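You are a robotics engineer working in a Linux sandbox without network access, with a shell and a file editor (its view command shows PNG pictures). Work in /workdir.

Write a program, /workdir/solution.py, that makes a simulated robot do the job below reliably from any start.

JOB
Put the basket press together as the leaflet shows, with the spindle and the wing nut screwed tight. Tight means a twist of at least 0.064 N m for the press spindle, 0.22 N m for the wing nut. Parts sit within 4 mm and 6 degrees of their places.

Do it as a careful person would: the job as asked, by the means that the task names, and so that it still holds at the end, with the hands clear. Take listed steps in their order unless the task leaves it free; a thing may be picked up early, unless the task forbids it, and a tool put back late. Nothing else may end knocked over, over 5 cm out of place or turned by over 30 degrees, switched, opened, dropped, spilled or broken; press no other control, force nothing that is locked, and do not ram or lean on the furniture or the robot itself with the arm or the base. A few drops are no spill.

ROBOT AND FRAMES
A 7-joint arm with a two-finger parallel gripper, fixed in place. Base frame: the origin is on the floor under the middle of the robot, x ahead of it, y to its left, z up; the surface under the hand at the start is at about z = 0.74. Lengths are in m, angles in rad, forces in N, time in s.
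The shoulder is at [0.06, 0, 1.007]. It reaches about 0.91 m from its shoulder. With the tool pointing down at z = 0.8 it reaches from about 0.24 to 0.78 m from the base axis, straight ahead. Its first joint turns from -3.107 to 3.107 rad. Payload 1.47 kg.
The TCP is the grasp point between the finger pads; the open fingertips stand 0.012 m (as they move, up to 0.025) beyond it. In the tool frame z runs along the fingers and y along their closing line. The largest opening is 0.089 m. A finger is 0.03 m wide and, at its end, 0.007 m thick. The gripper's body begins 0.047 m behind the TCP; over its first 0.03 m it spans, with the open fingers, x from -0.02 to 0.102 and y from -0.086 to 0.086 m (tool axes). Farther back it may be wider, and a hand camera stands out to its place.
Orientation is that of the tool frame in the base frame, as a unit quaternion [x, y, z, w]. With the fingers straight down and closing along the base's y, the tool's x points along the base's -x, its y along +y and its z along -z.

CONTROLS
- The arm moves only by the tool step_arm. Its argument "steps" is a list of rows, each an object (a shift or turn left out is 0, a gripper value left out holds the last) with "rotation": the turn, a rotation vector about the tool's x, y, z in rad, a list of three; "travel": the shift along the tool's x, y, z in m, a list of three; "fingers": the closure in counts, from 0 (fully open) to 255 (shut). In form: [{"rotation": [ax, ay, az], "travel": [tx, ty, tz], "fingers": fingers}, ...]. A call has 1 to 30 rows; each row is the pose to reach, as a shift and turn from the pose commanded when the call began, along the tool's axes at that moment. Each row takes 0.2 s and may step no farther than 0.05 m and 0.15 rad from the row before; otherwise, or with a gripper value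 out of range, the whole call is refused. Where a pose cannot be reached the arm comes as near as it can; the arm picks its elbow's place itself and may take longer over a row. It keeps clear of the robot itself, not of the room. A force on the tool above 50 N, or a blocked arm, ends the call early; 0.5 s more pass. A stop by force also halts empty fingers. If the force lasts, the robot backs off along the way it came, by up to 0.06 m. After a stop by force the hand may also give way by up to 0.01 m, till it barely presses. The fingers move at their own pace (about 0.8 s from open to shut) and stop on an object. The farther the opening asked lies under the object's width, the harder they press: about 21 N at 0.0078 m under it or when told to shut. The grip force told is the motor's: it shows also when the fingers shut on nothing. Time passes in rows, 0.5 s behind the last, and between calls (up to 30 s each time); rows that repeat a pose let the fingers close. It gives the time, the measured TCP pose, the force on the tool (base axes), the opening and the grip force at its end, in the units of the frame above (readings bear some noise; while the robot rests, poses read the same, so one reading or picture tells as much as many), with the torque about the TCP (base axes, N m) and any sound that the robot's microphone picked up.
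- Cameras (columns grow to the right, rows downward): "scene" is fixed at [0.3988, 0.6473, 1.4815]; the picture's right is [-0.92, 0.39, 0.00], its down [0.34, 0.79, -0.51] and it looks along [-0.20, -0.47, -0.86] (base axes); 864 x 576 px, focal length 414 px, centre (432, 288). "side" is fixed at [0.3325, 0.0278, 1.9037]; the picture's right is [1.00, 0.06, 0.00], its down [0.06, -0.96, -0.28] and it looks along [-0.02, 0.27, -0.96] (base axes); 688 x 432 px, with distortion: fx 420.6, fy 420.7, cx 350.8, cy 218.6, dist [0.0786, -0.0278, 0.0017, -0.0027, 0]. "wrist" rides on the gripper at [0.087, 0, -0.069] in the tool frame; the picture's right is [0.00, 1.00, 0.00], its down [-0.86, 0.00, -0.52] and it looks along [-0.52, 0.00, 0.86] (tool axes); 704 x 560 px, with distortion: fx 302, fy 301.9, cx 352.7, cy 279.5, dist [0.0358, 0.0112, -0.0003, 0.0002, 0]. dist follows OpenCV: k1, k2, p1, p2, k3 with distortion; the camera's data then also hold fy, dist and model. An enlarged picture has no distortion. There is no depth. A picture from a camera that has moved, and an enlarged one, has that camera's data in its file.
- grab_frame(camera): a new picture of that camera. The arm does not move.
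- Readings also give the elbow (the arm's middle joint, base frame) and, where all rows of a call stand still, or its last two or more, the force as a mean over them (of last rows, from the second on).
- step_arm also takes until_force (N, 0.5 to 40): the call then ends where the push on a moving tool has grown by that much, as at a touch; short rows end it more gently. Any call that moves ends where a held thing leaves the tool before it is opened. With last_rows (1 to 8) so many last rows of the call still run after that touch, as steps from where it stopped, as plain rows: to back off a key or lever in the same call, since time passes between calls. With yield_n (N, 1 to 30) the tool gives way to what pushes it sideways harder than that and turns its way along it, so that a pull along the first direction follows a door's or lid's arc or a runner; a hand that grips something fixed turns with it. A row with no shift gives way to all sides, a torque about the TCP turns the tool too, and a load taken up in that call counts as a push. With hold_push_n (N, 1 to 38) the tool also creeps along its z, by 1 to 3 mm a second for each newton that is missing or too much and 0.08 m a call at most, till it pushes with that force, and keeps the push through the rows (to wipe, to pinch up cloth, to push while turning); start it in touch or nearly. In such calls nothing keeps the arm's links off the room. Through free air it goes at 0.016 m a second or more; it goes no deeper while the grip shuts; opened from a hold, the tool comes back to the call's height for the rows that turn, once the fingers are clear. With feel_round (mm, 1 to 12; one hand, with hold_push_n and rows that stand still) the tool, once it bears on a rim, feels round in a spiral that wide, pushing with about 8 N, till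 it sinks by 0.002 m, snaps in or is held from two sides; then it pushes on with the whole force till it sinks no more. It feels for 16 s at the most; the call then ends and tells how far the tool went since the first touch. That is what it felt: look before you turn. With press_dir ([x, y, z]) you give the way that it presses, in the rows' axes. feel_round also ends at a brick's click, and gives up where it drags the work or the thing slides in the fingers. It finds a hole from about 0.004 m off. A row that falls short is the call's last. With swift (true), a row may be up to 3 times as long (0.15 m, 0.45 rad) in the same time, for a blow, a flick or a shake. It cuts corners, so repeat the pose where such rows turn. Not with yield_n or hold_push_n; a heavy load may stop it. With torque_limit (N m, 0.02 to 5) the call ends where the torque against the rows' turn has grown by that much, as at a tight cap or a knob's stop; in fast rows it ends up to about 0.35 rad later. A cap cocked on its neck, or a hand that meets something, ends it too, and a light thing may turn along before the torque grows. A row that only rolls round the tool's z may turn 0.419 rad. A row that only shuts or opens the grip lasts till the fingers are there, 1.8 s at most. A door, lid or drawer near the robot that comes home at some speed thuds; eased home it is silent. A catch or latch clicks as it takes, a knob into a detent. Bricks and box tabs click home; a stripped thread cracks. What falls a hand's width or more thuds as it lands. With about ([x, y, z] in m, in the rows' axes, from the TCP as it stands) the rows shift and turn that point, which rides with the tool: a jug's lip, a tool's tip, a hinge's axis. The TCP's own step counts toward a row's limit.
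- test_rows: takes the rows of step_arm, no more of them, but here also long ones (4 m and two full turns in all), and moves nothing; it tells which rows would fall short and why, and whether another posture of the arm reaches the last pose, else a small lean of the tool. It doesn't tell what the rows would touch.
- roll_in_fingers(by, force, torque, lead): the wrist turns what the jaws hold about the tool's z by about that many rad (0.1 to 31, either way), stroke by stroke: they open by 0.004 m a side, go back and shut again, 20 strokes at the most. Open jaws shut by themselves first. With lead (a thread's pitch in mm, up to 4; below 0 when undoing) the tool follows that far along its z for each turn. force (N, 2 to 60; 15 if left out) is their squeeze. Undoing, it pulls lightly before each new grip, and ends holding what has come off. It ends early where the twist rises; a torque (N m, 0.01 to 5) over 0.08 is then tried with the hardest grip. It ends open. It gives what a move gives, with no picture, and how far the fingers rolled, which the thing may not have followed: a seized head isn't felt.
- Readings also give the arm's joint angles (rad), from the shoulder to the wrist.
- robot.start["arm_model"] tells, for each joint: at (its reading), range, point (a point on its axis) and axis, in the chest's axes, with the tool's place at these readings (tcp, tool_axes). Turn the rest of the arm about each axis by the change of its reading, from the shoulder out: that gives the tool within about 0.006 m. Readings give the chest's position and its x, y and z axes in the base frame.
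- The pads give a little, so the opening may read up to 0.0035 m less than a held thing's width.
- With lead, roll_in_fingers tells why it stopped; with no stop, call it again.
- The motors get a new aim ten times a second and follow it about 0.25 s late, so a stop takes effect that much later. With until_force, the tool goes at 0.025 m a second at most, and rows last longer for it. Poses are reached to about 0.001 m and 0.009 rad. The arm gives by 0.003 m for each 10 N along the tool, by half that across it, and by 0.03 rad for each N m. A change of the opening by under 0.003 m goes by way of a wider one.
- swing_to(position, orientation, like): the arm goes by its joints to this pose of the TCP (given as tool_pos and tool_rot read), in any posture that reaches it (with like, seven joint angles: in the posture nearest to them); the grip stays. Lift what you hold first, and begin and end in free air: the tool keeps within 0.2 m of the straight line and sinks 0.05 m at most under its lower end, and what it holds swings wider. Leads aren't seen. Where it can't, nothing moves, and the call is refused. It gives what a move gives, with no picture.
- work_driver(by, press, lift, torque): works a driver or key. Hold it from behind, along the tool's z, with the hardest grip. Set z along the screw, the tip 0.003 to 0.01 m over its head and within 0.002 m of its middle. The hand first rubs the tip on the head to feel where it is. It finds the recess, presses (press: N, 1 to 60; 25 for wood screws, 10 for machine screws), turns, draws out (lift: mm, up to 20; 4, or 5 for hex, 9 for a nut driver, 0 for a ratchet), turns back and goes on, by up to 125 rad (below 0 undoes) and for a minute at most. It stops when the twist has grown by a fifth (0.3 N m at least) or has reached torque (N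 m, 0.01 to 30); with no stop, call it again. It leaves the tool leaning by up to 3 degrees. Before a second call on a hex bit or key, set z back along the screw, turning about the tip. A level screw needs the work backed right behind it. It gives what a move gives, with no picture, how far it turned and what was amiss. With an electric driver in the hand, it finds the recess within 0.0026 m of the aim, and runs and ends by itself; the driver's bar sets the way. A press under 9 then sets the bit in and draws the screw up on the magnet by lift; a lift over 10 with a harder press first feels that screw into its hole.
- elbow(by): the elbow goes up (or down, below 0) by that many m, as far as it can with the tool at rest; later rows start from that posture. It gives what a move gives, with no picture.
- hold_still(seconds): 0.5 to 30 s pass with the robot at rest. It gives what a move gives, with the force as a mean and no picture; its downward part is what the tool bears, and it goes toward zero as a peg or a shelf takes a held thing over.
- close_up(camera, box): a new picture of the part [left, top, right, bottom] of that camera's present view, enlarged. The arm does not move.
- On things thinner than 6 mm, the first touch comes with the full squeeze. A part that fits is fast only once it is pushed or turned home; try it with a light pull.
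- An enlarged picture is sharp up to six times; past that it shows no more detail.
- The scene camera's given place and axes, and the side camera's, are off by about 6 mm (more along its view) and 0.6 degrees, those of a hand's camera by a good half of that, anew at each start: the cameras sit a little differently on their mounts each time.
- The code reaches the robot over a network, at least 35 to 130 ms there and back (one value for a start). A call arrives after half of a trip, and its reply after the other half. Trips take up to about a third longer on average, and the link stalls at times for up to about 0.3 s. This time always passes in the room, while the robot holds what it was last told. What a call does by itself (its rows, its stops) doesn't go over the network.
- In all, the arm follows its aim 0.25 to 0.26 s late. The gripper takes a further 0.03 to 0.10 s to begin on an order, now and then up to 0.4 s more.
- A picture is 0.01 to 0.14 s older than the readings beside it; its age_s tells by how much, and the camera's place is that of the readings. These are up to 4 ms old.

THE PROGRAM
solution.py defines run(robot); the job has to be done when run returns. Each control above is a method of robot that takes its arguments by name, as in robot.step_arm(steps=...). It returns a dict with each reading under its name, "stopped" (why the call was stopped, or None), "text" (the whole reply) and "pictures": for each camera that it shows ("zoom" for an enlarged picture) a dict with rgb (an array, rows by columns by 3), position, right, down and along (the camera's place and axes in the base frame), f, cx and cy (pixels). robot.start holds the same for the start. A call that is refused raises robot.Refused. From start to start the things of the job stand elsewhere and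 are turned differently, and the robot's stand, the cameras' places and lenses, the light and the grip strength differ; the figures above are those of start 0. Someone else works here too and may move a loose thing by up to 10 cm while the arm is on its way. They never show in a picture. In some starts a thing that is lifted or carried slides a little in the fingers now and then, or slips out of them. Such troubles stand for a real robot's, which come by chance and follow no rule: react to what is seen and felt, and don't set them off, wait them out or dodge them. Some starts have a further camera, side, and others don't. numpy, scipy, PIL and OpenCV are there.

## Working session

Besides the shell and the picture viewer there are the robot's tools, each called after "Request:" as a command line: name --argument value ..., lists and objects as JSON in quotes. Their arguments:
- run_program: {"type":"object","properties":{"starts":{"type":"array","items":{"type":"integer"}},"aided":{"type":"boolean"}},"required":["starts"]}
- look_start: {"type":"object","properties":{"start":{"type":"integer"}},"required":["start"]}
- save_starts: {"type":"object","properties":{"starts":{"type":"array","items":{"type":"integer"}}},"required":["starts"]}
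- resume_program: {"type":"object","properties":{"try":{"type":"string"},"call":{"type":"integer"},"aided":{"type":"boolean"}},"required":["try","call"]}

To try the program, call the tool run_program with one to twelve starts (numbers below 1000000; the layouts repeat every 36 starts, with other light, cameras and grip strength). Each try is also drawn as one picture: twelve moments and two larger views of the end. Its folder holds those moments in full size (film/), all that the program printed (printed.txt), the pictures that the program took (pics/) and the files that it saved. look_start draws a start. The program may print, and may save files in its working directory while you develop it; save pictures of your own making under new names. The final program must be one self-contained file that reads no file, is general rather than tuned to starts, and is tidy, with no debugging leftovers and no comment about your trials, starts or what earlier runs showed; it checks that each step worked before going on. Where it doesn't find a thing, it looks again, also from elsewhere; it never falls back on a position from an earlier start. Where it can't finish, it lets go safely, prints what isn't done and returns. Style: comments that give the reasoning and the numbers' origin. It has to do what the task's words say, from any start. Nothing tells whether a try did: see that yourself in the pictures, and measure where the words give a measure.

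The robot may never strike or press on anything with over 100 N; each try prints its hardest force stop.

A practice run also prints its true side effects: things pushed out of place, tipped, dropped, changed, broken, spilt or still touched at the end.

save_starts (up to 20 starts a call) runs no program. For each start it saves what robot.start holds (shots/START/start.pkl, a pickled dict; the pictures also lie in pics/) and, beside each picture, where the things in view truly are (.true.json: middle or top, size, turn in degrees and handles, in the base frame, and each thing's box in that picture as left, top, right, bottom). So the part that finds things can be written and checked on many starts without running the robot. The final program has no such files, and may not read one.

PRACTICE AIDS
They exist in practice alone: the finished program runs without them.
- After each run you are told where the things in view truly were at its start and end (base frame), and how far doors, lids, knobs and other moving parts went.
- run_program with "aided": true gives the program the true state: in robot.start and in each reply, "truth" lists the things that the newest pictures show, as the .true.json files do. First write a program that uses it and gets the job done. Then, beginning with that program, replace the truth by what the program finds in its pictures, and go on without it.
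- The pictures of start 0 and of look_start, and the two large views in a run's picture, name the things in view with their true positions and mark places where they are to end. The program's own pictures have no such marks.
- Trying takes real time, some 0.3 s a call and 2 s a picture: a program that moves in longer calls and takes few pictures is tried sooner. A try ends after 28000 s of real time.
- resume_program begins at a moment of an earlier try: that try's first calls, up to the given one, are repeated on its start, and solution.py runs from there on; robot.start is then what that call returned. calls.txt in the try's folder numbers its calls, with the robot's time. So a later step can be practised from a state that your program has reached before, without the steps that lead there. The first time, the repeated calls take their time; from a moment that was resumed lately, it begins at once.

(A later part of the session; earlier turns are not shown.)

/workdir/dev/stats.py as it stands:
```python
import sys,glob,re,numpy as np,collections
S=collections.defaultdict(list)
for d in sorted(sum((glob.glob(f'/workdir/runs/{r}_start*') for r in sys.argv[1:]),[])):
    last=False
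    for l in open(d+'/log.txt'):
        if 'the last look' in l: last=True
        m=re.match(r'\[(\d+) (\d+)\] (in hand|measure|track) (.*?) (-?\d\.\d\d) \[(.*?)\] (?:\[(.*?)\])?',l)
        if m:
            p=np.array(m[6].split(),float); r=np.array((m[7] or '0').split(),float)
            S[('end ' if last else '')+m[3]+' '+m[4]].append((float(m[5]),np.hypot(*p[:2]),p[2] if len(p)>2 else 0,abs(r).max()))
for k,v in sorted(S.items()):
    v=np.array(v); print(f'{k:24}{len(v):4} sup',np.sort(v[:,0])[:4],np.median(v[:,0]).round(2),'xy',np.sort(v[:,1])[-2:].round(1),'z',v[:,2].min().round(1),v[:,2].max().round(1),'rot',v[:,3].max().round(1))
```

Request:
run_program --starts '[219,570,601,568,622,597,582,547,228,229,230,231]'

```text
start 219: the program ran to its end; ended at 1119 s after 591 calls; force stops 0; side effects: none; picture: runs/050_start219/film.png
truly, at the start (base frame, m): press pan middle [0.607, 0.378, 0.773], turned 132.0 degrees; oak stave middle [0.162, 0.34, 0.801], turned -36.0 degrees; oak stave middle [0.199, 0.313, 0.801], turned -36.0 degrees; oak stave middle [0.236, 0.286, 0.801], turned -36.0 degrees; oak stave middle [0.274, 0.259, 0.801], turned -36.0 degrees; oak stave middle [0.311, 0.232, 0.801], turned -36.0 degrees; oak stave middle [0.348, 0.205, 0.801], turned -36.0 degrees; oak stave middle [0.2, 0.392, 0.801], turned -36.0 degrees; oak stave middle [0.237, 0.365, 0.801], turned -36.0 degrees; oak stave middle [0.274, 0.338, 0.801], turned -36.0 degrees; oak stave middle [0.311, 0.311, 0.801], turned -36.0 degrees; oak stave middle [0.349, 0.284, 0.801], turned -36.0 degrees; oak stave middle [0.386, 0.257, 0.801], turned -36.0 degrees; press hoop middle [0.358, 0.526, 0.747], turned -78.0 degrees; drain disc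 middle [0.891, 0.045, 0.752], turned 141.0 degrees; press follower middle [0.739, 0.175, 0.777], turned -53.0 degrees
truly, at the end (base frame, m): press pan middle [0.586, 0.366, 0.773], turned 133.0 degrees; oak stave middle [0.622, 0.316, 0.84], turned -137.0 degrees; oak stave middle [0.639, 0.344, 0.84], turned -107.0 degrees; oak stave middle [0.64, 0.375, 0.84], turned -76.0 degrees; oak stave middle [0.625, 0.403, 0.84], turned -46.0 degrees; oak stave middle [0.597, 0.42, 0.84], turned -17.0 degrees; oak stave middle [0.565, 0.421, 0.84], turned 13.0 degrees; oak stave middle [0.535, 0.318, 0.84], turned 134.0 degrees; oak stave middle [0.562, 0.302, 0.84], turned 164.0 degrees; oak stave middle [0.594, 0.301, 0.84], turned -167.0 degrees; oak stave middle [0.537, 0.406, 0.84], turned 44.0 degrees; oak stave middle [0.521, 0.379, 0.84], turned 74.0 degrees; oak stave middle [0.519, 0.346, 0.84], turned 104.0 degrees; press hoop middle [0.58, 0.362, 0.886], turned 133.0 degrees; drain disc middle [0.581, 0.361, 0.797], turned 168.0 degrees; press follower middle [0.579, 0.362, 0.846], turned 4.0 degrees
The press is put together.

start 570: the program ran to its end; ended at 1076 s after 597 calls; force stops 0; side effects: none; picture: runs/050_start570/film.png
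truly, at the start (base frame, m): press pan middle [0.555, 0.217, 0.773], turned -43.0 degrees; oak stave middle [0.132, 0.36, 0.801], turned -38.0 degrees; oak stave middle [0.168, 0.331, 0.801], turned -38.0 degrees; oak stave middle [0.204, 0.303, 0.801], turned -38.0 degrees; oak stave middle [0.24, 0.274, 0.801], turned -38.0 degrees; oak stave middle [0.276, 0.246, 0.801], turned -38.0 degrees; oak stave middle [0.312, 0.217, 0.801], turned -38.0 degrees; oak stave middle [0.171, 0.41, 0.801], turned -38.0 degrees; oak stave middle [0.207, 0.381, 0.801], turned -38.0 degrees; oak stave middle [0.243, 0.353, 0.801], turned -38.0 degrees; oak stave middle [0.28, 0.325, 0.801], turned -38.0 degrees; oak stave middle [0.316, 0.296, 0.801], turned -38.0 degrees; oak stave middle [0.352, 0.268, 0.801], turned -38.0 degrees; press hoop middle [0.506, 0.46, 0.747], turned -143.0 degrees; drain disc middle [0.91, -0.01, 0.752], turned -27.0 degrees; press follower middle [0.765, 0.164, 0.777], turned 133.0 degrees
truly, at the end (base frame, m): press pan middle [0.555, 0.217, 0.773], turned -43.0 degrees; oak stave middle [0.543, 0.282, 0.84], turned -163.0 degrees; oak stave middle [0.605, 0.18, 0.84], turned -134.0 degrees; oak stave middle [0.575, 0.283, 0.84], turned 167.0 degrees; oak stave middle [0.603, 0.267, 0.84], turned 136.0 degrees; oak stave middle [0.62, 0.24, 0.84], turned 107.0 degrees; oak stave middle [0.62, 0.208, 0.84], turned 77.0 degrees; oak stave middle [0.501, 0.205, 0.84], turned -73.0 degrees; oak stave middle [0.518, 0.178, 0.84], turned 137.0 degrees; oak stave middle [0.5, 0.237, 0.84], turned -103.0 degrees; oak stave middle [0.515, 0.265, 0.84], turned -133.0 degrees; oak stave middle [0.578, 0.164, 0.84], turned 17.0 degrees; oak stave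 middle [0.546, 0.162, 0.84], turned -14.0 degrees; press hoop middle [0.56, 0.223, 0.886], turned 137.0 degrees; drain disc middle [0.561, 0.223, 0.797], turned 4.0 degrees; press follower middle [0.56, 0.223, 0.846], turned -166.0 degrees
stave 7: the stave doesn't sit in the fingers as it was taken
stave 9: the stave doesn't go down
The press is put together.

start 601: the program ran to its end; ended at 1212 s after 667 calls; force stops 0; side effects: none; picture: runs/050_start601/film.png
truly, at the start (base frame, m): press pan middle [0.376, 0.388, 0.773], turned -45.0 degrees; oak stave middle [0.003, 0.547, 0.801], turned -39.0 degrees; oak stave middle [0.039, 0.518, 0.801], turned -39.0 degrees; oak stave middle [0.074, 0.489, 0.801], turned -39.0 degrees; oak stave middle [0.11, 0.461, 0.801], turned -39.0 degrees; oak stave middle [0.146, 0.432, 0.801], turned -39.0 degrees; oak stave middle [0.182, 0.403, 0.801], turned -39.0 degrees; oak stave middle [0.043, 0.597, 0.801], turned -39.0 degrees; oak stave middle [0.079, 0.568, 0.801], turned -39.0 degrees; oak stave middle [0.115, 0.539, 0.801], turned -39.0 degrees; oak stave middle [0.15, 0.51, 0.801], turned -39.0 degrees; oak stave middle [0.186, 0.481, 0.801], turned -39.0 degrees; oak stave middle [0.222, 0.452, 0.801], turned -39.0 degrees; press hoop middle [0.259, 0.615, 0.747], turned 43.0 degrees; drain disc middle [0.668, 0.18, 0.752], turned -45.0 degrees; press follower middle [0.601, 0.321, 0.777], turned 83.0 degrees
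truly, at the end (base frame, m): press pan middle [0.376, 0.388, 0.773], turned -45.0 degrees; oak stave middle [0.322, 0.378, 0.84], turned -75.0 degrees; oak stave middle [0.322, 0.41, 0.84], turned -105.0 degrees; oak stave middle [0.442, 0.378, 0.84], turned -105.0 degrees; oak stave middle [0.441, 0.41, 0.84], turned -75.0 degrees; oak stave middle [0.398, 0.454, 0.84], turned 165.0 degrees; oak stave middle [0.425, 0.438, 0.84], turned -45.0 degrees; oak stave middle [0.338, 0.35, 0.84], turned 135.0 degrees; oak stave middle [0.365, 0.334, 0.84], turned 165.0 degrees; oak stave middle [0.398, 0.334, 0.84], turned -165.0 degrees; oak stave middle [0.425, 0.35, 0.84], turned -135.0 degrees; oak stave middle [0.338, 0.438, 0.84], turned -135.0 degrees; oak stave middle [0.366, 0.454, 0.84], turned -165.0 degrees; press hoop middle [0.381, 0.393, 0.886], turned 135.0 degrees; drain disc middle [0.381, 0.393, 0.797], turned -10.0 degrees; press follower middle [0.382, 0.393, 0.846], turned 144.0 degrees
the drain disc: stopped in row 8: the held thing left the tool
the spindle: stopped in row 15: the held thing left the tool
the spindle: the arm fell short
the lower block: the block has moved
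The press is put together.

start 568: the program ran to its end; ended at 1069 s after 583 calls; force stops 0; side effects: none; picture: runs/050_start568/film.png
truly, at the start (base frame, m): press pan middle [0.482, -0.3, 0.773], turned -90.0 degrees; oak stave middle [0.308, 0.08, 0.801], turned -86.0 degrees; oak stave middle [0.311, 0.034, 0.801], turned -86.0 degrees; oak stave middle [0.314, -0.012, 0.801], turned -86.0 degrees; oak stave middle [0.318, -0.058, 0.801], turned -86.0 degrees; oak stave middle [0.321, -0.104, 0.801], turned -86.0 degrees; oak stave middle [0.324, -0.15, 0.801], turned -86.0 degrees; oak stave middle [0.372, 0.084, 0.801], turned -86.0 degrees; oak stave middle [0.375, 0.038, 0.801], turned -86.0 degrees; oak stave middle [0.378, -0.008, 0.801], turned -86.0 degrees; oak stave middle [0.381, -0.054, 0.801], turned -86.0 degrees; oak stave middle [0.385, -0.099, 0.801], turned -86.0 degrees; oak stave middle [0.388, -0.145, 0.801], turned -86.0 degrees; press hoop middle [0.595, -0.062, 0.747], turned -164.0 degrees; drain disc middle [0.539, -0.706, 0.752], turned 90.0 degrees; press follower middle [0.56, -0.551, 0.777], turned 48.0 degrees
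truly, at the end (base frame, m): press pan middle [0.482, -0.3, 0.773], turned -90.0 degrees; oak stave middle [0.552, -0.3, 0.84], turned 90.0 degrees; oak stave middle [0.544, -0.331, 0.84], turned 60.0 degrees; oak stave middle [0.521, -0.354, 0.84], turned 30.0 degrees; oak stave middle [0.49, -0.363, 0.84], turned 0.0 degrees; oak stave middle [0.544, -0.269, 0.84], turned -60.0 degrees; oak stave middle [0.459, -0.354, 0.84], turned -30.0 degrees; oak stave middle [0.49, -0.238, 0.84], turned 180.0 degrees; oak stave middle [0.521, -0.247, 0.84], turned 150.0 degrees; oak stave middle [0.436, -0.331, 0.84], turned -60.0 degrees; oak stave middle [0.428, -0.3, 0.84], turned -90.0 degrees; oak stave middle [0.459, -0.246, 0.84], turned 30.0 degrees; oak stave middle [0.437, -0.269, 0.84], turned 60.0 degrees; press hoop middle [0.49, -0.301, 0.886], turned 89.0 degrees; drain disc middle [0.49, -0.3, 0.797], turned 120.0 degrees; press follower middle [0.491, -0.3, 0.846], turned 77.0 degrees
The press is put together.

start 622: the program ran to its end; ended at 1082 s after 598 calls; force stops 0; side effects: none; picture: runs/050_start622/film.png
truly, at the start (base frame, m): press pan middle [0.366, 0.445, 0.773], turned -45.0 degrees; oak stave middle [-0.016, 0.684, 0.801], turned -61.0 degrees; oak stave middle [0.006, 0.644, 0.801], turned -61.0 degrees; oak stave middle [0.028, 0.604, 0.801], turned -61.0 degrees; oak stave middle [0.05, 0.563, 0.801], turned -61.0 degrees; oak stave middle [0.073, 0.523, 0.801], turned -61.0 degrees; oak stave middle [0.095, 0.483, 0.801], turned -61.0 degrees; oak stave middle [0.04, 0.715, 0.801], turned -61.0 degrees; oak stave middle [0.062, 0.675, 0.801], turned -61.0 degrees; oak stave middle [0.084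, 0.634, 0.801], turned -61.0 degrees; oak stave middle [0.106, 0.594, 0.801], turned -61.0 degrees; oak stave middle [0.129, 0.554, 0.801], turned -61.0 degrees; oak stave middle [0.151, 0.514, 0.801], turned -61.0 degrees; press hoop middle [0.279, 0.689, 0.747], turned -23.0 degrees; drain disc middle [0.652, 0.257, 0.752], turned 51.0 degrees; press follower middle [0.554, 0.362, 0.777], turned -38.0 degrees
truly, at the end (base frame, m): press pan middle [0.366, 0.445, 0.773], turned -45.0 degrees; oak stave middle [0.356, 0.39, 0.84], turned 164.0 degrees; oak stave middle [0.388, 0.39, 0.84], turned -165.0 degrees; oak stave middle [0.415, 0.406, 0.84], turned -135.0 degrees; oak stave middle [0.432, 0.434, 0.84], turned -106.0 degrees; oak stave middle [0.433, 0.466, 0.84], turned -75.0 degrees; oak stave middle [0.417, 0.494, 0.84], turned -45.0 degrees; oak stave middle [0.328, 0.407, 0.84], turned -46.0 degrees; oak stave middle [0.313, 0.435, 0.84], turned -75.0 degrees; oak stave middle [0.313, 0.466, 0.84], turned -105.0 degrees; oak stave middle [0.328, 0.494, 0.84], turned -135.0 degrees; oak stave middle [0.356, 0.51, 0.84], turned -165.0 degrees; oak stave middle [0.388, 0.51, 0.84], turned 165.0 degrees; press hoop middle [0.373, 0.451, 0.886], turned -45.0 degrees; drain disc middle [0.372, 0.45, 0.797], turned 80.0 degrees; press follower middle [0.372, 0.45, 0.846], turned -23.0 degrees
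The press is put together.

start 597: the program ran to its end; ended at 1029 s after 558 calls; force stops 0; side effects: none; picture: runs/050_start597/film.png
truly, at the start (base frame, m): press pan middle [0.47, 0.2, 0.773], turned -43.0 degrees; oak stave middle [0.086, 0.424, 0.801], turned -38.0 degrees; oak stave middle [0.122, 0.396, 0.801], turned -38.0 degrees; oak stave middle [0.158, 0.367, 0.801], turned -38.0 degrees; oak stave middle [0.194, 0.339, 0.801], turned -38.0 degrees; oak stave middle [0.23, 0.31, 0.801], turned -38.0 degrees; oak stave middle [0.266, 0.282, 0.801], turned -38.0 degrees; oak stave middle [0.126, 0.474, 0.801], turned -38.0 degrees; oak stave middle [0.162, 0.446, 0.801], turned -38.0 degrees; oak stave middle [0.198, 0.417, 0.801], turned -38.0 degrees; oak stave middle [0.234, 0.389, 0.801], turned -38.0 degrees; oak stave middle [0.27, 0.36, 0.801], turned -38.0 degrees; oak stave middle [0.306, 0.332, 0.801], turned -38.0 degrees; press hoop middle [0.361, 0.496, 0.747], turned -48.0 degrees; drain disc middle [0.832, 0.055, 0.752], turned 36.0 degrees; press follower middle [0.597, 0.351, 0.777], turned -129.0 degrees
truly, at the end (base frame, m): press pan middle [0.47, 0.2, 0.773], turned -43.0 degrees; oak stave middle [0.43, 0.248, 0.84], turned -133.0 degrees; oak stave middle [0.521, 0.164, 0.84], turned -133.0 degrees; oak stave middle [0.489, 0.267, 0.84], turned 167.0 degrees; oak stave middle [0.535, 0.192, 0.84], turned -103.0 degrees; oak stave middle [0.517, 0.251, 0.84], turned 137.0 degrees; oak stave middle [0.534, 0.224, 0.84], turned -73.0 degrees; oak stave middle [0.416, 0.188, 0.84], turned -73.0 degrees; oak stave middle [0.433, 0.16, 0.84], turned 137.0 degrees; oak stave middle [0.415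, 0.22, 0.84], turned -103.0 degrees; oak stave middle [0.461, 0.146, 0.84], turned 167.0 degrees; oak stave middle [0.493, 0.146, 0.84], turned -163.0 degrees; oak stave middle [0.457, 0.265, 0.84], turned 17.0 degrees; press hoop middle [0.475, 0.206, 0.886], turned 137.0 degrees; drain disc middle [0.475, 0.206, 0.797], turned 81.0 degrees; press follower middle [0.476, 0.206, 0.846], turned -142.0 degrees
The press is put together.

start 582: the program ran to its end; ended at 1124 s after 617 calls; force stops 0; side effects: none; picture: runs/050_start582/film.png
truly, at the start (base frame, m): press pan middle [0.523, 0.279, 0.773], turned -48.0 degrees; oak stave middle [0.104, 0.423, 0.801], turned -51.0 degrees; oak stave middle [0.133, 0.387, 0.801], turned -51.0 degrees; oak stave middle [0.161, 0.352, 0.801], turned -51.0 degrees; oak stave middle [0.19, 0.316, 0.801], turned -51.0 degrees; oak stave middle [0.219, 0.28, 0.801], turned -51.0 degrees; oak stave middle [0.248, 0.244, 0.801], turned -51.0 degrees; oak stave middle [0.154, 0.463, 0.801], turned -51.0 degrees; oak stave middle [0.183, 0.428, 0.801], turned -51.0 degrees; oak stave middle [0.211, 0.392, 0.801], turned -51.0 degrees; oak stave middle [0.24, 0.356, 0.801], turned -51.0 degrees; oak stave middle [0.269, 0.32, 0.801], turned -51.0 degrees; oak stave middle [0.298, 0.284, 0.801], turned -51.0 degrees; press hoop middle [0.48, 0.544, 0.747], turned -153.0 degrees; drain disc middle [0.888, 0.007, 0.752], turned -102.0 degrees; press follower middle [0.758, 0.153, 0.777], turned -34.0 degrees
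truly, at the end (base frame, m): press pan middle [0.523, 0.279, 0.773], turned -48.0 degrees; oak stave middle [0.51, 0.226, 0.84], turned 162.0 degrees; oak stave middle [0.488, 0.331, 0.84], turned -138.0 degrees; oak stave middle [0.588, 0.266, 0.84], turned -108.0 degrees; oak stave middle [0.548, 0.344, 0.84], turned 161.0 degrees; oak stave middle [0.59, 0.297, 0.84], turned -78.0 degrees; oak stave middle [0.576, 0.326, 0.84], turned 132.0 degrees; oak stave middle [0.483, 0.243, 0.84], turned 132.0 degrees; oak stave middle [0.469, 0.272, 0.84], turned -78.0 degrees; oak stave middle [0.471, 0.304, 0.84], turned -108.0 degrees; oak stave middle [0.543, 0.224, 0.84], turned -168.0 degrees; oak stave middle [0.571, 0.239, 0.84], turned -138.0 degrees; oak stave middle [0.517, 0.346, 0.84], turned -169.0 degrees; press hoop middle [0.529, 0.285, 0.886], turned 131.0 degrees; drain disc middle [0.53, 0.285, 0.797], turned -46.0 degrees; press follower middle [0.53, 0.285, 0.846], turned 37.0 degrees
stave 12: stopped in row 24: the held thing left the tool
The press is put together.

start 547: the program ran to its end; ended at 1082 s after 609 calls; force stops 0; side effects: none; picture: runs/050_start547/film.png
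truly, at the start (base frame, m): press pan middle [0.574, 0.195, 0.773], turned -44.0 degrees; oak stave middle [0.164, 0.363, 0.801], turned -50.0 degrees; oak stave middle [0.194, 0.327, 0.801], turned -50.0 degrees; oak stave middle [0.223, 0.292, 0.801], turned -50.0 degrees; oak stave middle [0.253, 0.257, 0.801], turned -50.0 degrees; oak stave middle [0.282, 0.221, 0.801], turned -50.0 degrees; oak stave middle [0.312, 0.186, 0.801], turned -50.0 degrees; oak stave middle [0.213, 0.404, 0.801], turned -50.0 degrees; oak stave middle [0.243, 0.368, 0.801], turned -50.0 degrees; oak stave middle [0.272, 0.333, 0.801], turned -50.0 degrees; oak stave middle [0.302, 0.298, 0.801], turned -50.0 degrees; oak stave middle [0.331, 0.263, 0.801], turned -50.0 degrees; oak stave middle [0.361, 0.227, 0.801], turned -50.0 degrees; press hoop middle [0.408, 0.46, 0.747], turned -168.0 degrees; drain disc middle [0.877, 0.018, 0.752], turned 57.0 degrees; press follower middle [0.769, 0.119, 0.777], turned -38.0 degrees
truly, at the end (base frame, m): press pan middle [0.574, 0.195, 0.773], turned -44.0 degrees; oak stave middle [0.535, 0.244, 0.84], turned -134.0 degrees; oak stave middle [0.624, 0.158, 0.84], turned -134.0 degrees; oak stave middle [0.594, 0.261, 0.84], turned 166.0 degrees; oak stave middle [0.639, 0.186, 0.84], turned -104.0 degrees; oak stave middle [0.623, 0.245, 0.84], turned 136.0 degrees; oak stave middle [0.639, 0.218, 0.84], turned 106.0 degrees; oak stave middle [0.519, 0.184, 0.84], turned -74.0 degrees; oak stave middle [0.536, 0.156, 0.84], turned 136.0 degrees; oak stave middle [0.519, 0.216, 0.84], turned -104.0 degrees; oak stave middle [0.564, 0.141, 0.84], turned 166.0 degrees; oak stave middle [0.596, 0.141, 0.84], turned 16.0 degrees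; oak stave middle [0.562, 0.26, 0.84], turned 16.0 degrees; press hoop middle [0.58, 0.2, 0.886], turned 135.0 degrees; drain disc middle [0.58, 0.201, 0.797], turned 73.0 degrees; press follower middle [0.579, 0.201, 0.846], turned 7.0 degrees
stave 5: the stave doesn't go down
The press is put together.

start 228: the program ran to its end; ended at 1099 s after 565 calls; force stops 0; side effects: none; picture: runs/050_start228/film.png
truly, at the start (base frame, m): press pan middle [0.523, 0.264, 0.773], turned -45.0 degrees; oak stave middle [0.146, 0.454, 0.801], turned -60.0 degrees; oak stave middle [0.17, 0.415, 0.801], turned -60.0 degrees; oak stave middle [0.193, 0.375, 0.801], turned -60.0 degrees; oak stave middle [0.216, 0.335, 0.801], turned -60.0 degrees; oak stave middle [0.239, 0.296, 0.801], turned -60.0 degrees; oak stave middle [0.263, 0.256, 0.801], turned -60.0 degrees; oak stave middle [0.202, 0.487, 0.801], turned -60.0 degrees; oak stave middle [0.225, 0.447, 0.801], turned -60.0 degrees; oak stave middle [0.248, 0.407, 0.801], turned -60.0 degrees; oak stave middle [0.271, 0.368, 0.801], turned -60.0 degrees; oak stave middle [0.295, 0.328, 0.801], turned -60.0 degrees; oak stave middle [0.318, 0.288, 0.801], turned -60.0 degrees; press hoop middle [0.37, 0.548, 0.747], turned -32.0 degrees; drain disc middle [0.811, 0.032, 0.752], turned 29.0 degrees; press follower middle [0.685, 0.134, 0.777], turned 145.0 degrees
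truly, at the end (base frame, m): press pan middle [0.523, 0.264, 0.773], turned -45.0 degrees; oak stave middle [0.469, 0.285, 0.84], turned -105.0 degrees; oak stave middle [0.485, 0.313, 0.84], turned -135.0 degrees; oak stave middle [0.573, 0.226, 0.84], turned -135.0 degrees; oak stave middle [0.589, 0.253, 0.84], turned -105.0 degrees; oak stave middle [0.573, 0.313, 0.84], turned 135.0 degrees; oak stave middle [0.589, 0.285, 0.84], turned -75.0 degrees; oak stave middle [0.469, 0.253, 0.84], turned -75.0 degrees; oak stave middle [0.485, 0.225, 0.84], turned 135.0 degrees; oak stave middle [0.513, 0.21, 0.84], turned 165.0 degrees; oak stave middle [0.545, 0.209, 0.84], turned -165.0 degrees; oak stave middle [0.512, 0.329, 0.84], turned -165.0 degrees; oak stave middle [0.545, 0.33, 0.84], turned 165.0 degrees; press hoop middle [0.53, 0.269, 0.886], turned 135.0 degrees; drain disc middle [0.528, 0.269, 0.797], turned 53.0 degrees; press follower middle [0.529, 0.27, 0.846], turned 149.0 degrees
the drain disc: stopped in row 8: the held thing left the tool
The press is put together.

start 229: the program ran to its end; ended at 1081 s after 594 calls; force stops 0; side effects: none; picture: runs/050_start229/film.png
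truly, at the start (base frame, m): press pan middle [0.477, -0.23, 0.773], turned -92.0 degrees; oak stave middle [0.333, 0.2, 0.801], turned -89.0 degrees; oak stave middle [0.334, 0.154, 0.801], turned -89.0 degrees; oak stave middle [0.334, 0.108, 0.801], turned -89.0 degrees; oak stave middle [0.335, 0.062, 0.801], turned -89.0 degrees; oak stave middle [0.336, 0.016, 0.801], turned -89.0 degrees; oak stave middle [0.336, -0.03, 0.801], turned -89.0 degrees; oak stave middle [0.397, 0.201, 0.801], turned -89.0 degrees; oak stave middle [0.397, 0.155, 0.801], turned -89.0 degrees; oak stave middle [0.398, 0.109, 0.801], turned -89.0 degrees; oak stave middle [0.399, 0.063, 0.801], turned -89.0 degrees; oak stave middle [0.4, 0.017, 0.801], turned -89.0 degrees; oak stave middle [0.4, -0.029, 0.801], turned -89.0 degrees; press hoop middle [0.574, 0.04, 0.747], turned 134.0 degrees; drain disc middle [0.554, -0.63, 0.752], turned 7.0 degrees; press follower middle [0.581, -0.472, 0.777], turned -172.0 degrees
truly, at the end (base frame, m): press pan middle [0.477, -0.23, 0.773], turned -92.0 degrees; oak stave middle [0.518, -0.178, 0.84], turned 148.0 degrees; oak stave middle [0.483, -0.292, 0.84], turned 177.0 degrees; oak stave middle [0.54, -0.202, 0.84], turned 117.0 degrees; oak stave middle [0.513, -0.285, 0.84], turned -152.0 degrees; oak stave middle [0.537, -0.264, 0.84], turned -122.0 degrees; oak stave middle [0.546, -0.232, 0.84], turned -92.0 degrees; oak stave middle [0.432, -0.197, 0.84], turned -122.0 degrees; oak stave middle [0.423, -0.228, 0.84], turned 88.0 degrees; oak stave middle [0.456, -0.175, 0.84], turned -152.0 degrees; oak stave middle [0.43, -0.259, 0.84], turned 118.0 degrees; oak stave middle [0.452, -0.282, 0.84], turned 148.0 degrees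; oak stave middle [0.487, -0.168, 0.84], turned -2.0 degrees; press hoop middle [0.486, -0.23, 0.886], turned 87.0 degrees; drain disc middle [0.485, -0.23, 0.797], turned 14.0 degrees; press follower middle [0.485, -0.23, 0.846], turned -145.0 degrees
the follower: the fingers missed the follower
the follower: the follower has moved
The press is put together.

start 230: the program ran to its end; ended at 1077 s after 607 calls; force stops 0; side effects: none; picture: runs/050_start230/film.png
truly, at the start (base frame, m): press pan middle [0.491, 0.251, 0.773], turned -48.0 degrees; oak stave middle [0.094, 0.479, 0.801], turned -58.0 degrees; oak stave middle [0.119, 0.44, 0.801], turned -58.0 degrees; oak stave middle [0.143, 0.401, 0.801], turned -58.0 degrees; oak stave middle [0.168, 0.362, 0.801], turned -58.0 degrees; oak stave middle [0.193, 0.323, 0.801], turned -58.0 degrees; oak stave middle [0.217, 0.284, 0.801], turned -58.0 degrees; oak stave middle [0.148, 0.513, 0.801], turned -58.0 degrees; oak stave middle [0.173, 0.474, 0.801], turned -58.0 degrees; oak stave middle [0.198, 0.435, 0.801], turned -58.0 degrees; oak stave middle [0.222, 0.396, 0.801], turned -58.0 degrees; oak stave middle [0.247, 0.358, 0.801], turned -58.0 degrees; oak stave middle [0.272, 0.319, 0.801], turned -58.0 degrees; press hoop middle [0.372, 0.536, 0.747], turned -14.0 degrees; drain disc middle [0.83, 0.063, 0.752], turned 119.0 degrees; press follower middle [0.706, 0.154, 0.777], turned 35.0 degrees
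truly, at the end (base frame, m): press pan middle [0.491, 0.251, 0.773], turned -48.0 degrees; oak stave middle [0.478, 0.198, 0.84], turned 162.0 degrees; oak stave middle [0.51, 0.196, 0.84], turned -168.0 degrees; oak stave middle [0.539, 0.211, 0.84], turned -138.0 degrees; oak stave middle [0.516, 0.316, 0.84], turned 162.0 degrees; oak stave middle [0.558, 0.269, 0.84], turned -78.0 degrees; oak stave middle [0.543, 0.298, 0.84], turned 132.0 degrees; oak stave middle [0.451, 0.216, 0.84], turned 132.0 degrees; oak stave middle [0.437, 0.244, 0.84], turned -78.0 degrees; oak stave middle [0.439, 0.276, 0.84], turned -108.0 degrees; oak stave middle [0.456, 0.303, 0.84], turned -138.0 degrees; oak stave middle [0.484, 0.317, 0.84], turned -168.0 degrees; oak stave middle [0.556, 0.237, 0.84], turned -108.0 degrees; press hoop middle [0.497, 0.257, 0.886], turned -48.0 degrees; drain disc middle [0.497, 0.257, 0.797], turned 146.0 degrees; press follower middle [0.498, 0.257, 0.846], turned 88.0 degrees
the follower: the fingers missed the follower
the follower: the follower has moved
The press is put together.

start 231: the program ran to its end; ended at 1060 s after 584 calls; force stops 0; side effects: none; picture: runs/050_start231/film.png
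truly, at the start (base frame, m): press pan middle [0.553, 0.341, 0.773], turned -45.0 degrees; oak stave middle [0.144, 0.491, 0.801], turned -30.0 degrees; oak stave middle [0.184, 0.468, 0.801], turned -30.0 degrees; oak stave middle [0.224, 0.445, 0.801], turned -30.0 degrees; oak stave middle [0.264, 0.422, 0.801], turned -30.0 degrees; oak stave middle [0.304, 0.399, 0.801], turned -30.0 degrees; oak stave middle [0.344, 0.376, 0.801], turned -30.0 degrees; oak stave middle [0.176, 0.546, 0.801], turned -30.0 degrees; oak stave middle [0.216, 0.523, 0.801], turned -30.0 degrees; oak stave middle [0.256, 0.5, 0.801], turned -30.0 degrees; oak stave middle [0.296, 0.478, 0.801], turned -30.0 degrees; oak stave middle [0.336, 0.455, 0.801], turned -30.0 degrees; oak stave middle [0.376, 0.432, 0.801], turned -30.0 degrees; press hoop middle [0.421, 0.606, 0.747], turned -72.0 degrees; drain disc middle [0.808, 0.026, 0.752], turned 105.0 degrees; press follower middle [0.763, 0.209, 0.777], turned -40.0 degrees
truly, at the end (base frame, m): press pan middle [0.553, 0.341, 0.773], turned -45.0 degrees; oak stave middle [0.602, 0.303, 0.84], turned -135.0 degrees; oak stave middle [0.542, 0.406, 0.84], turned -165.0 degrees; oak stave middle [0.618, 0.33, 0.84], turned -105.0 degrees; oak stave middle [0.619, 0.363, 0.84], turned -75.0 degrees; oak stave middle [0.602, 0.39, 0.84], turned -45.0 degrees; oak stave middle [0.575, 0.406, 0.84], turned -15.0 degrees; oak stave middle [0.515, 0.302, 0.84], turned 135.0 degrees; oak stave middle [0.499, 0.33, 0.84], turned -75.0 degrees; oak stave middle [0.542, 0.287, 0.84], turned 165.0 degrees; oak stave middle [0.574, 0.286, 0.84], turned -165.0 degrees; oak stave middle [0.515, 0.39, 0.84], turned 45.0 degrees; oak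 stave middle [0.499, 0.362, 0.84], turned 75.0 degrees; press hoop middle [0.559, 0.347, 0.886], turned 135.0 degrees; drain disc middle [0.558, 0.347, 0.797], turned 135.0 degrees; press follower middle [0.558, 0.347, 0.846], turned -10.0 degrees
The press is put together.
```

```bash
cd /workdir/dev; python3 stats.py 050; grep -h "held \[" ../runs/050_*/log.txt | awk '{print $NF}' | tr -d '],' | sort -n | sed -n '1p;$p'; grep -h rolled ../runs/050_*/log.txt | cut -c1-200 | head -4; for s in 570 547 601; do echo $s; grep -v "ends\|cand\|anyhow\| way \|gripped\|== mishap" ../runs/050_start$s/log.txt | grep -B5 -A5 "go down\|doesn't sit\|fell short" | cut -c1-190; done; cat lastpics.py
```

```text
end track pan             12 sup [0.64 0.65 0.65 0.66] 0.67 xy [0.7 1.1] z 0.0 0.0 rot 0.0
in hand block             27 sup [0.61 0.61 0.64 0.64] 0.7 xy [1.  1.2] z -0.7 6.1 rot 0.6
in hand drain disc        12 sup [0.78 0.79 0.8  0.81] 0.86 xy [1.  1.1] z -1.3 2.3 rot 0.6
in hand follower          12 sup [0.68 0.7  0.71 0.72] 0.74 xy [0.9 1.1] z -1.1 2.4 rot 0.5
in hand hoop              14 sup [0.83 0.86 0.86 0.88] 0.9 xy [0.9 2.8] z -1.1 2.4 rot 6.0
in hand spindle           14 sup [0.52 0.61 0.62 0.64] 0.67 xy [0.8 2.4] z -0.2 18.1 rot 0.5
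in hand stave            158 sup [0.38 0.44 0.46 0.51] 0.84 xy [4.4 5.3] z -8.0 38.3 rot 17.2
in hand washer            12 sup [0.69 0.77 0.77 0.77] 0.8 xy [2.2 2.3] z -1.0 2.2 rot 0.9
in hand wing nut          28 sup [0.68 0.74 0.76 0.76] 0.82 xy [1.9 2.9] z -0.4 2.0 rot 7.4
measure block             24 sup [0.67 0.68 0.69 0.7 ] 0.78 xy [1.1 1.1] z -0.5 0.9 rot 0.4
measure drain disc        13 sup [0.82 0.82 0.88 0.88] 0.89 xy [2.2 2.3] z -1.1 0.2 rot 0.3
measure follower          12 sup [0.8  0.83 0.84 0.84] 0.86 xy [1.1 2.3] z -0.2 0.7 rot 0.2
measure hoop              12 sup [0.82 0.91 0.91 0.91] 0.92 xy [1.3 1.4] z -2.5 0.7 rot 2.1
measure spindle           40 sup [0.06 0.09 0.24 0.67] 0.77 xy [0.3 0.3] z -0.5 58.7 rot 7.6
measure stave            145 sup [0.62 0.63 0.64 0.65] 0.71 xy [1.6 1.9] z -0.6 0.9 rot 1.1
measure washer            13 sup [0.87 0.91 0.91 0.92] 0.92 xy [0.9 1. ] z -3.8 0.7 rot 0.7
measure wing nut         192 sup [0.76 0.78 0.8  0.81] 0.87 xy [0.5 0.6] z -0.7 1.7 rot 34.5
track block               26 sup [-0.01  0.8   0.87  0.89] 0.9 xy [1.1 2.1] z 0.0 0.0 rot 0.0
track drain disc          14 sup [0.66 0.83 0.84 0.84] 0.86 xy [0.7 1.1] z 0.0 0.0 rot 0.0
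track follower            16 sup [0.01 0.04 0.77 0.78] 0.83 xy [4.6 5.2] z 0.0 0.0 rot 0.0
track hoop                13 sup [0.63 0.65 0.66 0.67] 0.72 xy [3.9 4.4] z 0.0 0.0 rot 0.0
track pan                727 sup [0.52 0.53 0.53 0.54] 0.68 xy [2.3 2.4] z 0.0 0.0 rot 0.0
track rack               147 sup [0.62 0.62 0.64 0.64] 0.72 xy [1.4 1.4] z 0.0 0.0 rot 0.0
track spindle              2 sup [0.73 0.75] 0.74 xy [1.1 1.8] z 0.0 0.0 rot 0.0
track stand               15 sup [0.45 0.68 0.68 0.69] 0.73 xy [1.1 1.5] z 0.0 0.0 rot 0.0
track stave                1 sup [0.86] 0.86 xy [0.3] z 0.0 0.0 rot 0.0
track washer              12 sup [0.93 0.94 0.94 0.95] 0.95 xy [0.7 0.7] z 0.0 0.0 rot 0.0
track wing nut            12 sup [0.83 0.84 0.85 0.85] 0.86 xy [1.1 1.2] z 0.0 0.0 rot 0.0
0.14
0.32
[348 698] rolled -8.80 0]] fingers rolled: 18.326 strokes: 7 None
[360 747] !! roll_in_fingers ['mean force: [0.19, 0.1, 0.13]', 'fingers rolled: 6.423', 'strokes: 5', 'stopped: the twist at the wrist rose to the torque asked for']
[360 747] rolled -3.60 0]] fingers rolled: 6.423 strokes: 5 stopped: the twist at the wrist rose to the torque asked for the twist at the wrist rose to the torque asked for
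[329 684] rolled -8.20 0]] fingers rolled: 18.5 strokes: 7 None
570
[153 285] measure stave 0.72 [-0.118  0.088 -0.119] [ 0.051 -0.007  0.113]
[153 285] == step stave 7 q [ 0.3  0.3  0.3  1.7 -0.1  1.1  0.3]
[153 285] take stave [0.316 0.296 0.746] pick [ 0.391  0.869  0.819 -1.543  0.     0.     0.   ] place [ 0.538  0.304  0.858 -0.018  0.     0.    -0.   ] pan
[156 289] track rack 0.72 [-0.489 -0.666] 0.00
[162 301] in hand stave 0.44 [3.3 1.  9.2] [-0.1 -7.7  0.2] 12.00
[162 301] MISHAP stave 7 the stave doesn't sit in the fingers as it was taken 12.00 [0.574 0.159 1.003] [-0.1, -0.3, 0.4]
[165 303] == step stave 7 q [ 0.2  0.2  0.1  1.6 -0.   1.3  0. ]
[167 305] in hand stave 0.38 [ 0.137  0.28  -0.799] [-0.436 -0.283  0.033] 12.00
[167 305] track pan 0.74 [0.073 0.249] -0.00
[172 316] lowered True 0.35 [0.691 0.581] [0.2, -1.1, 0.3]
[175 319] track pan 0.79 [0.095 0.108] -0.00
--
[205 370] in hand stave 0.51 [ 0.102 -0.101  0.152] [-0.222 -0.126 -0.059] 12.30
[205 370] track pan 0.69 [0.036 0.227] 0.00
[210 380] lowered True 9.52 [ 0.109 -0.943] [-0.6, -0.7, 0.6]
[211 382] pushed None 9.38 [ 0.635 -0.523] [-3.0, -1.4, 7.7]
[212 382] in hand stave 0.66 [-5.3  0.3 -6.5] [ 0.3 17.2 -0. ] 12.30
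[212 382] MISHAP stave 9 the stave doesn't go down 12.30 [0.537 0.165 0.877] [-3.0, -1.4, 7.7]
[215 384] == step stave 9 q [ 0.2  0.1  0.2  2.2 -0.1  0.8  0.7]
[217 386] in hand stave 0.84 [ 2.5  0.  -6. ] [  0.1 -10.6  -0.1] 12.30
[217 386] track pan 0.70 [-0.042  0.154] -0.00
[219 387] in hand stave 0.82 [-0.636 -0.033  0.487] [ 0.003  0.374 -0.041] 12.30
[219 387] track pan 0.69 [ 0.275 -0.164] 0.00
547
[128 235] in hand stave 0.52 [0.052 0.085 0.108] [-0.121  0.059 -0.098] 12.10
[128 235] track pan 0.72 [-0.137  0.285] -0.00
[133 245] lowered True 8.52 [-0.719  0.482] [-0.4, 0.1, -0.2]
[134 246] pushed None 8.38 [-0.01   0.632] [-1.3, 0.1, 7.0]
[135 246] in hand stave 0.46 [ 0.008  0.245 -0.117] [ 0.155 -0.132  0.008] 12.10
[135 246] MISHAP stave 5 the stave doesn't go down 12.10 [0.617 0.151 0.876] [-1.3, 0.1, 7.0]
[138 248] == step stave 5 q [ 0.1  0.3  0.1  1.8  0.1  0.9 -0.6]
[140 250] in hand stave 0.68 [-4.4  0.4 -8. ] [ 0.1 15.5 -0. ] 12.10
[140 250] track pan 0.72 [ 0.014 -0.202] 0.00
[142 251] in hand stave 0.86 [ 2.5 -0.1 -6.2] [ 0.4 -9.4  0.2] 12.10
[142 251] track pan 0.75 [0.407 0.086] -0.00
601
[331 583] measure spindle 0.06 [ 0.162 -0.121  1.76 ] [-0.248  0.108 -0.001]
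[331 583] NOT SEATED
[333 587] track pan 0.63 [-0.478 -0.012] 0.00
[333 587] measure spindle 0.09 [-0.  -0.2 58.7] [-0.165  0.003  0.   ]
[333 587] NOT SEATED
[341 617] MISHAP the spindle the arm fell short 88.80 [0.284 0.16  0.865] [0.7, -1.0, -0.2]
[345 620] == step the spindle q [ 1.1 -1.3 -0.7  3.2 -1.   0.8  0.6]
[345 620] take spindle [0.41  0.166 0.74 ] pick [ 0.404  0.416  0.767 -0.547  0.     0.    -0.   ] place [ 0.611 -0.069  0.767 -0.978  0.     0.    -0.   ] None
[348 624] track spindle 0.73 [ 1.028 -0.511] 0.03
[356 636] in hand spindle 0.64 [0.127 0.118 0.239] [ 0.003 -0.465 -0.098] 16.10
[365 655] swing from [ 0.824  0.271 -0.606  2.377  0.979  0.082 -0.789] [ 2.073  0.429 -2.224  1.861  0.496  1.079 -0.344]
from lib import *
import sys
d=sorted(glob.glob('/workdir/runs/*'))[-1]; print(open(d+'/log.txt').read())
fs=sorted(glob.glob(d+'/pics/*_zoom.png'),key=lambda f:int(f.split('/')[-1].split('_')[0]))
n=int(sys.argv[1]); tile([cv2.imread(f) for f in fs[-n:]],'a.jpg',int(sys.argv[2]) if sys.argv[2:] else 6,float(sys.argv[3]) if sys.argv[3:] else 0.42)
```

```bash
cd /workdir; ls; ls runs | tail -20; wc -l dev/src/*.py
```

```text
dev
pics
runs
shots
solution.py
start0
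041_start220
041_start221
041_start222
041_start223
041_start224
041_start225
041_start226
041_start227
050_start219
050_start228
050_start229
050_start230
050_start231
050_start547
050_start568
050_start570
050_start582
050_start597
050_start601
050_start622
   191 dev/src/10_geometry.py
   266 dev/src/20_parts.py
   316 dev/src/30_vision.py
   299 dev/src/40_bench.py
   156 dev/src/50_arm.py
   361 dev/src/60_plan.py
   424 dev/src/70_job.py
   253 dev/src/80_press.py
  2266 total
```

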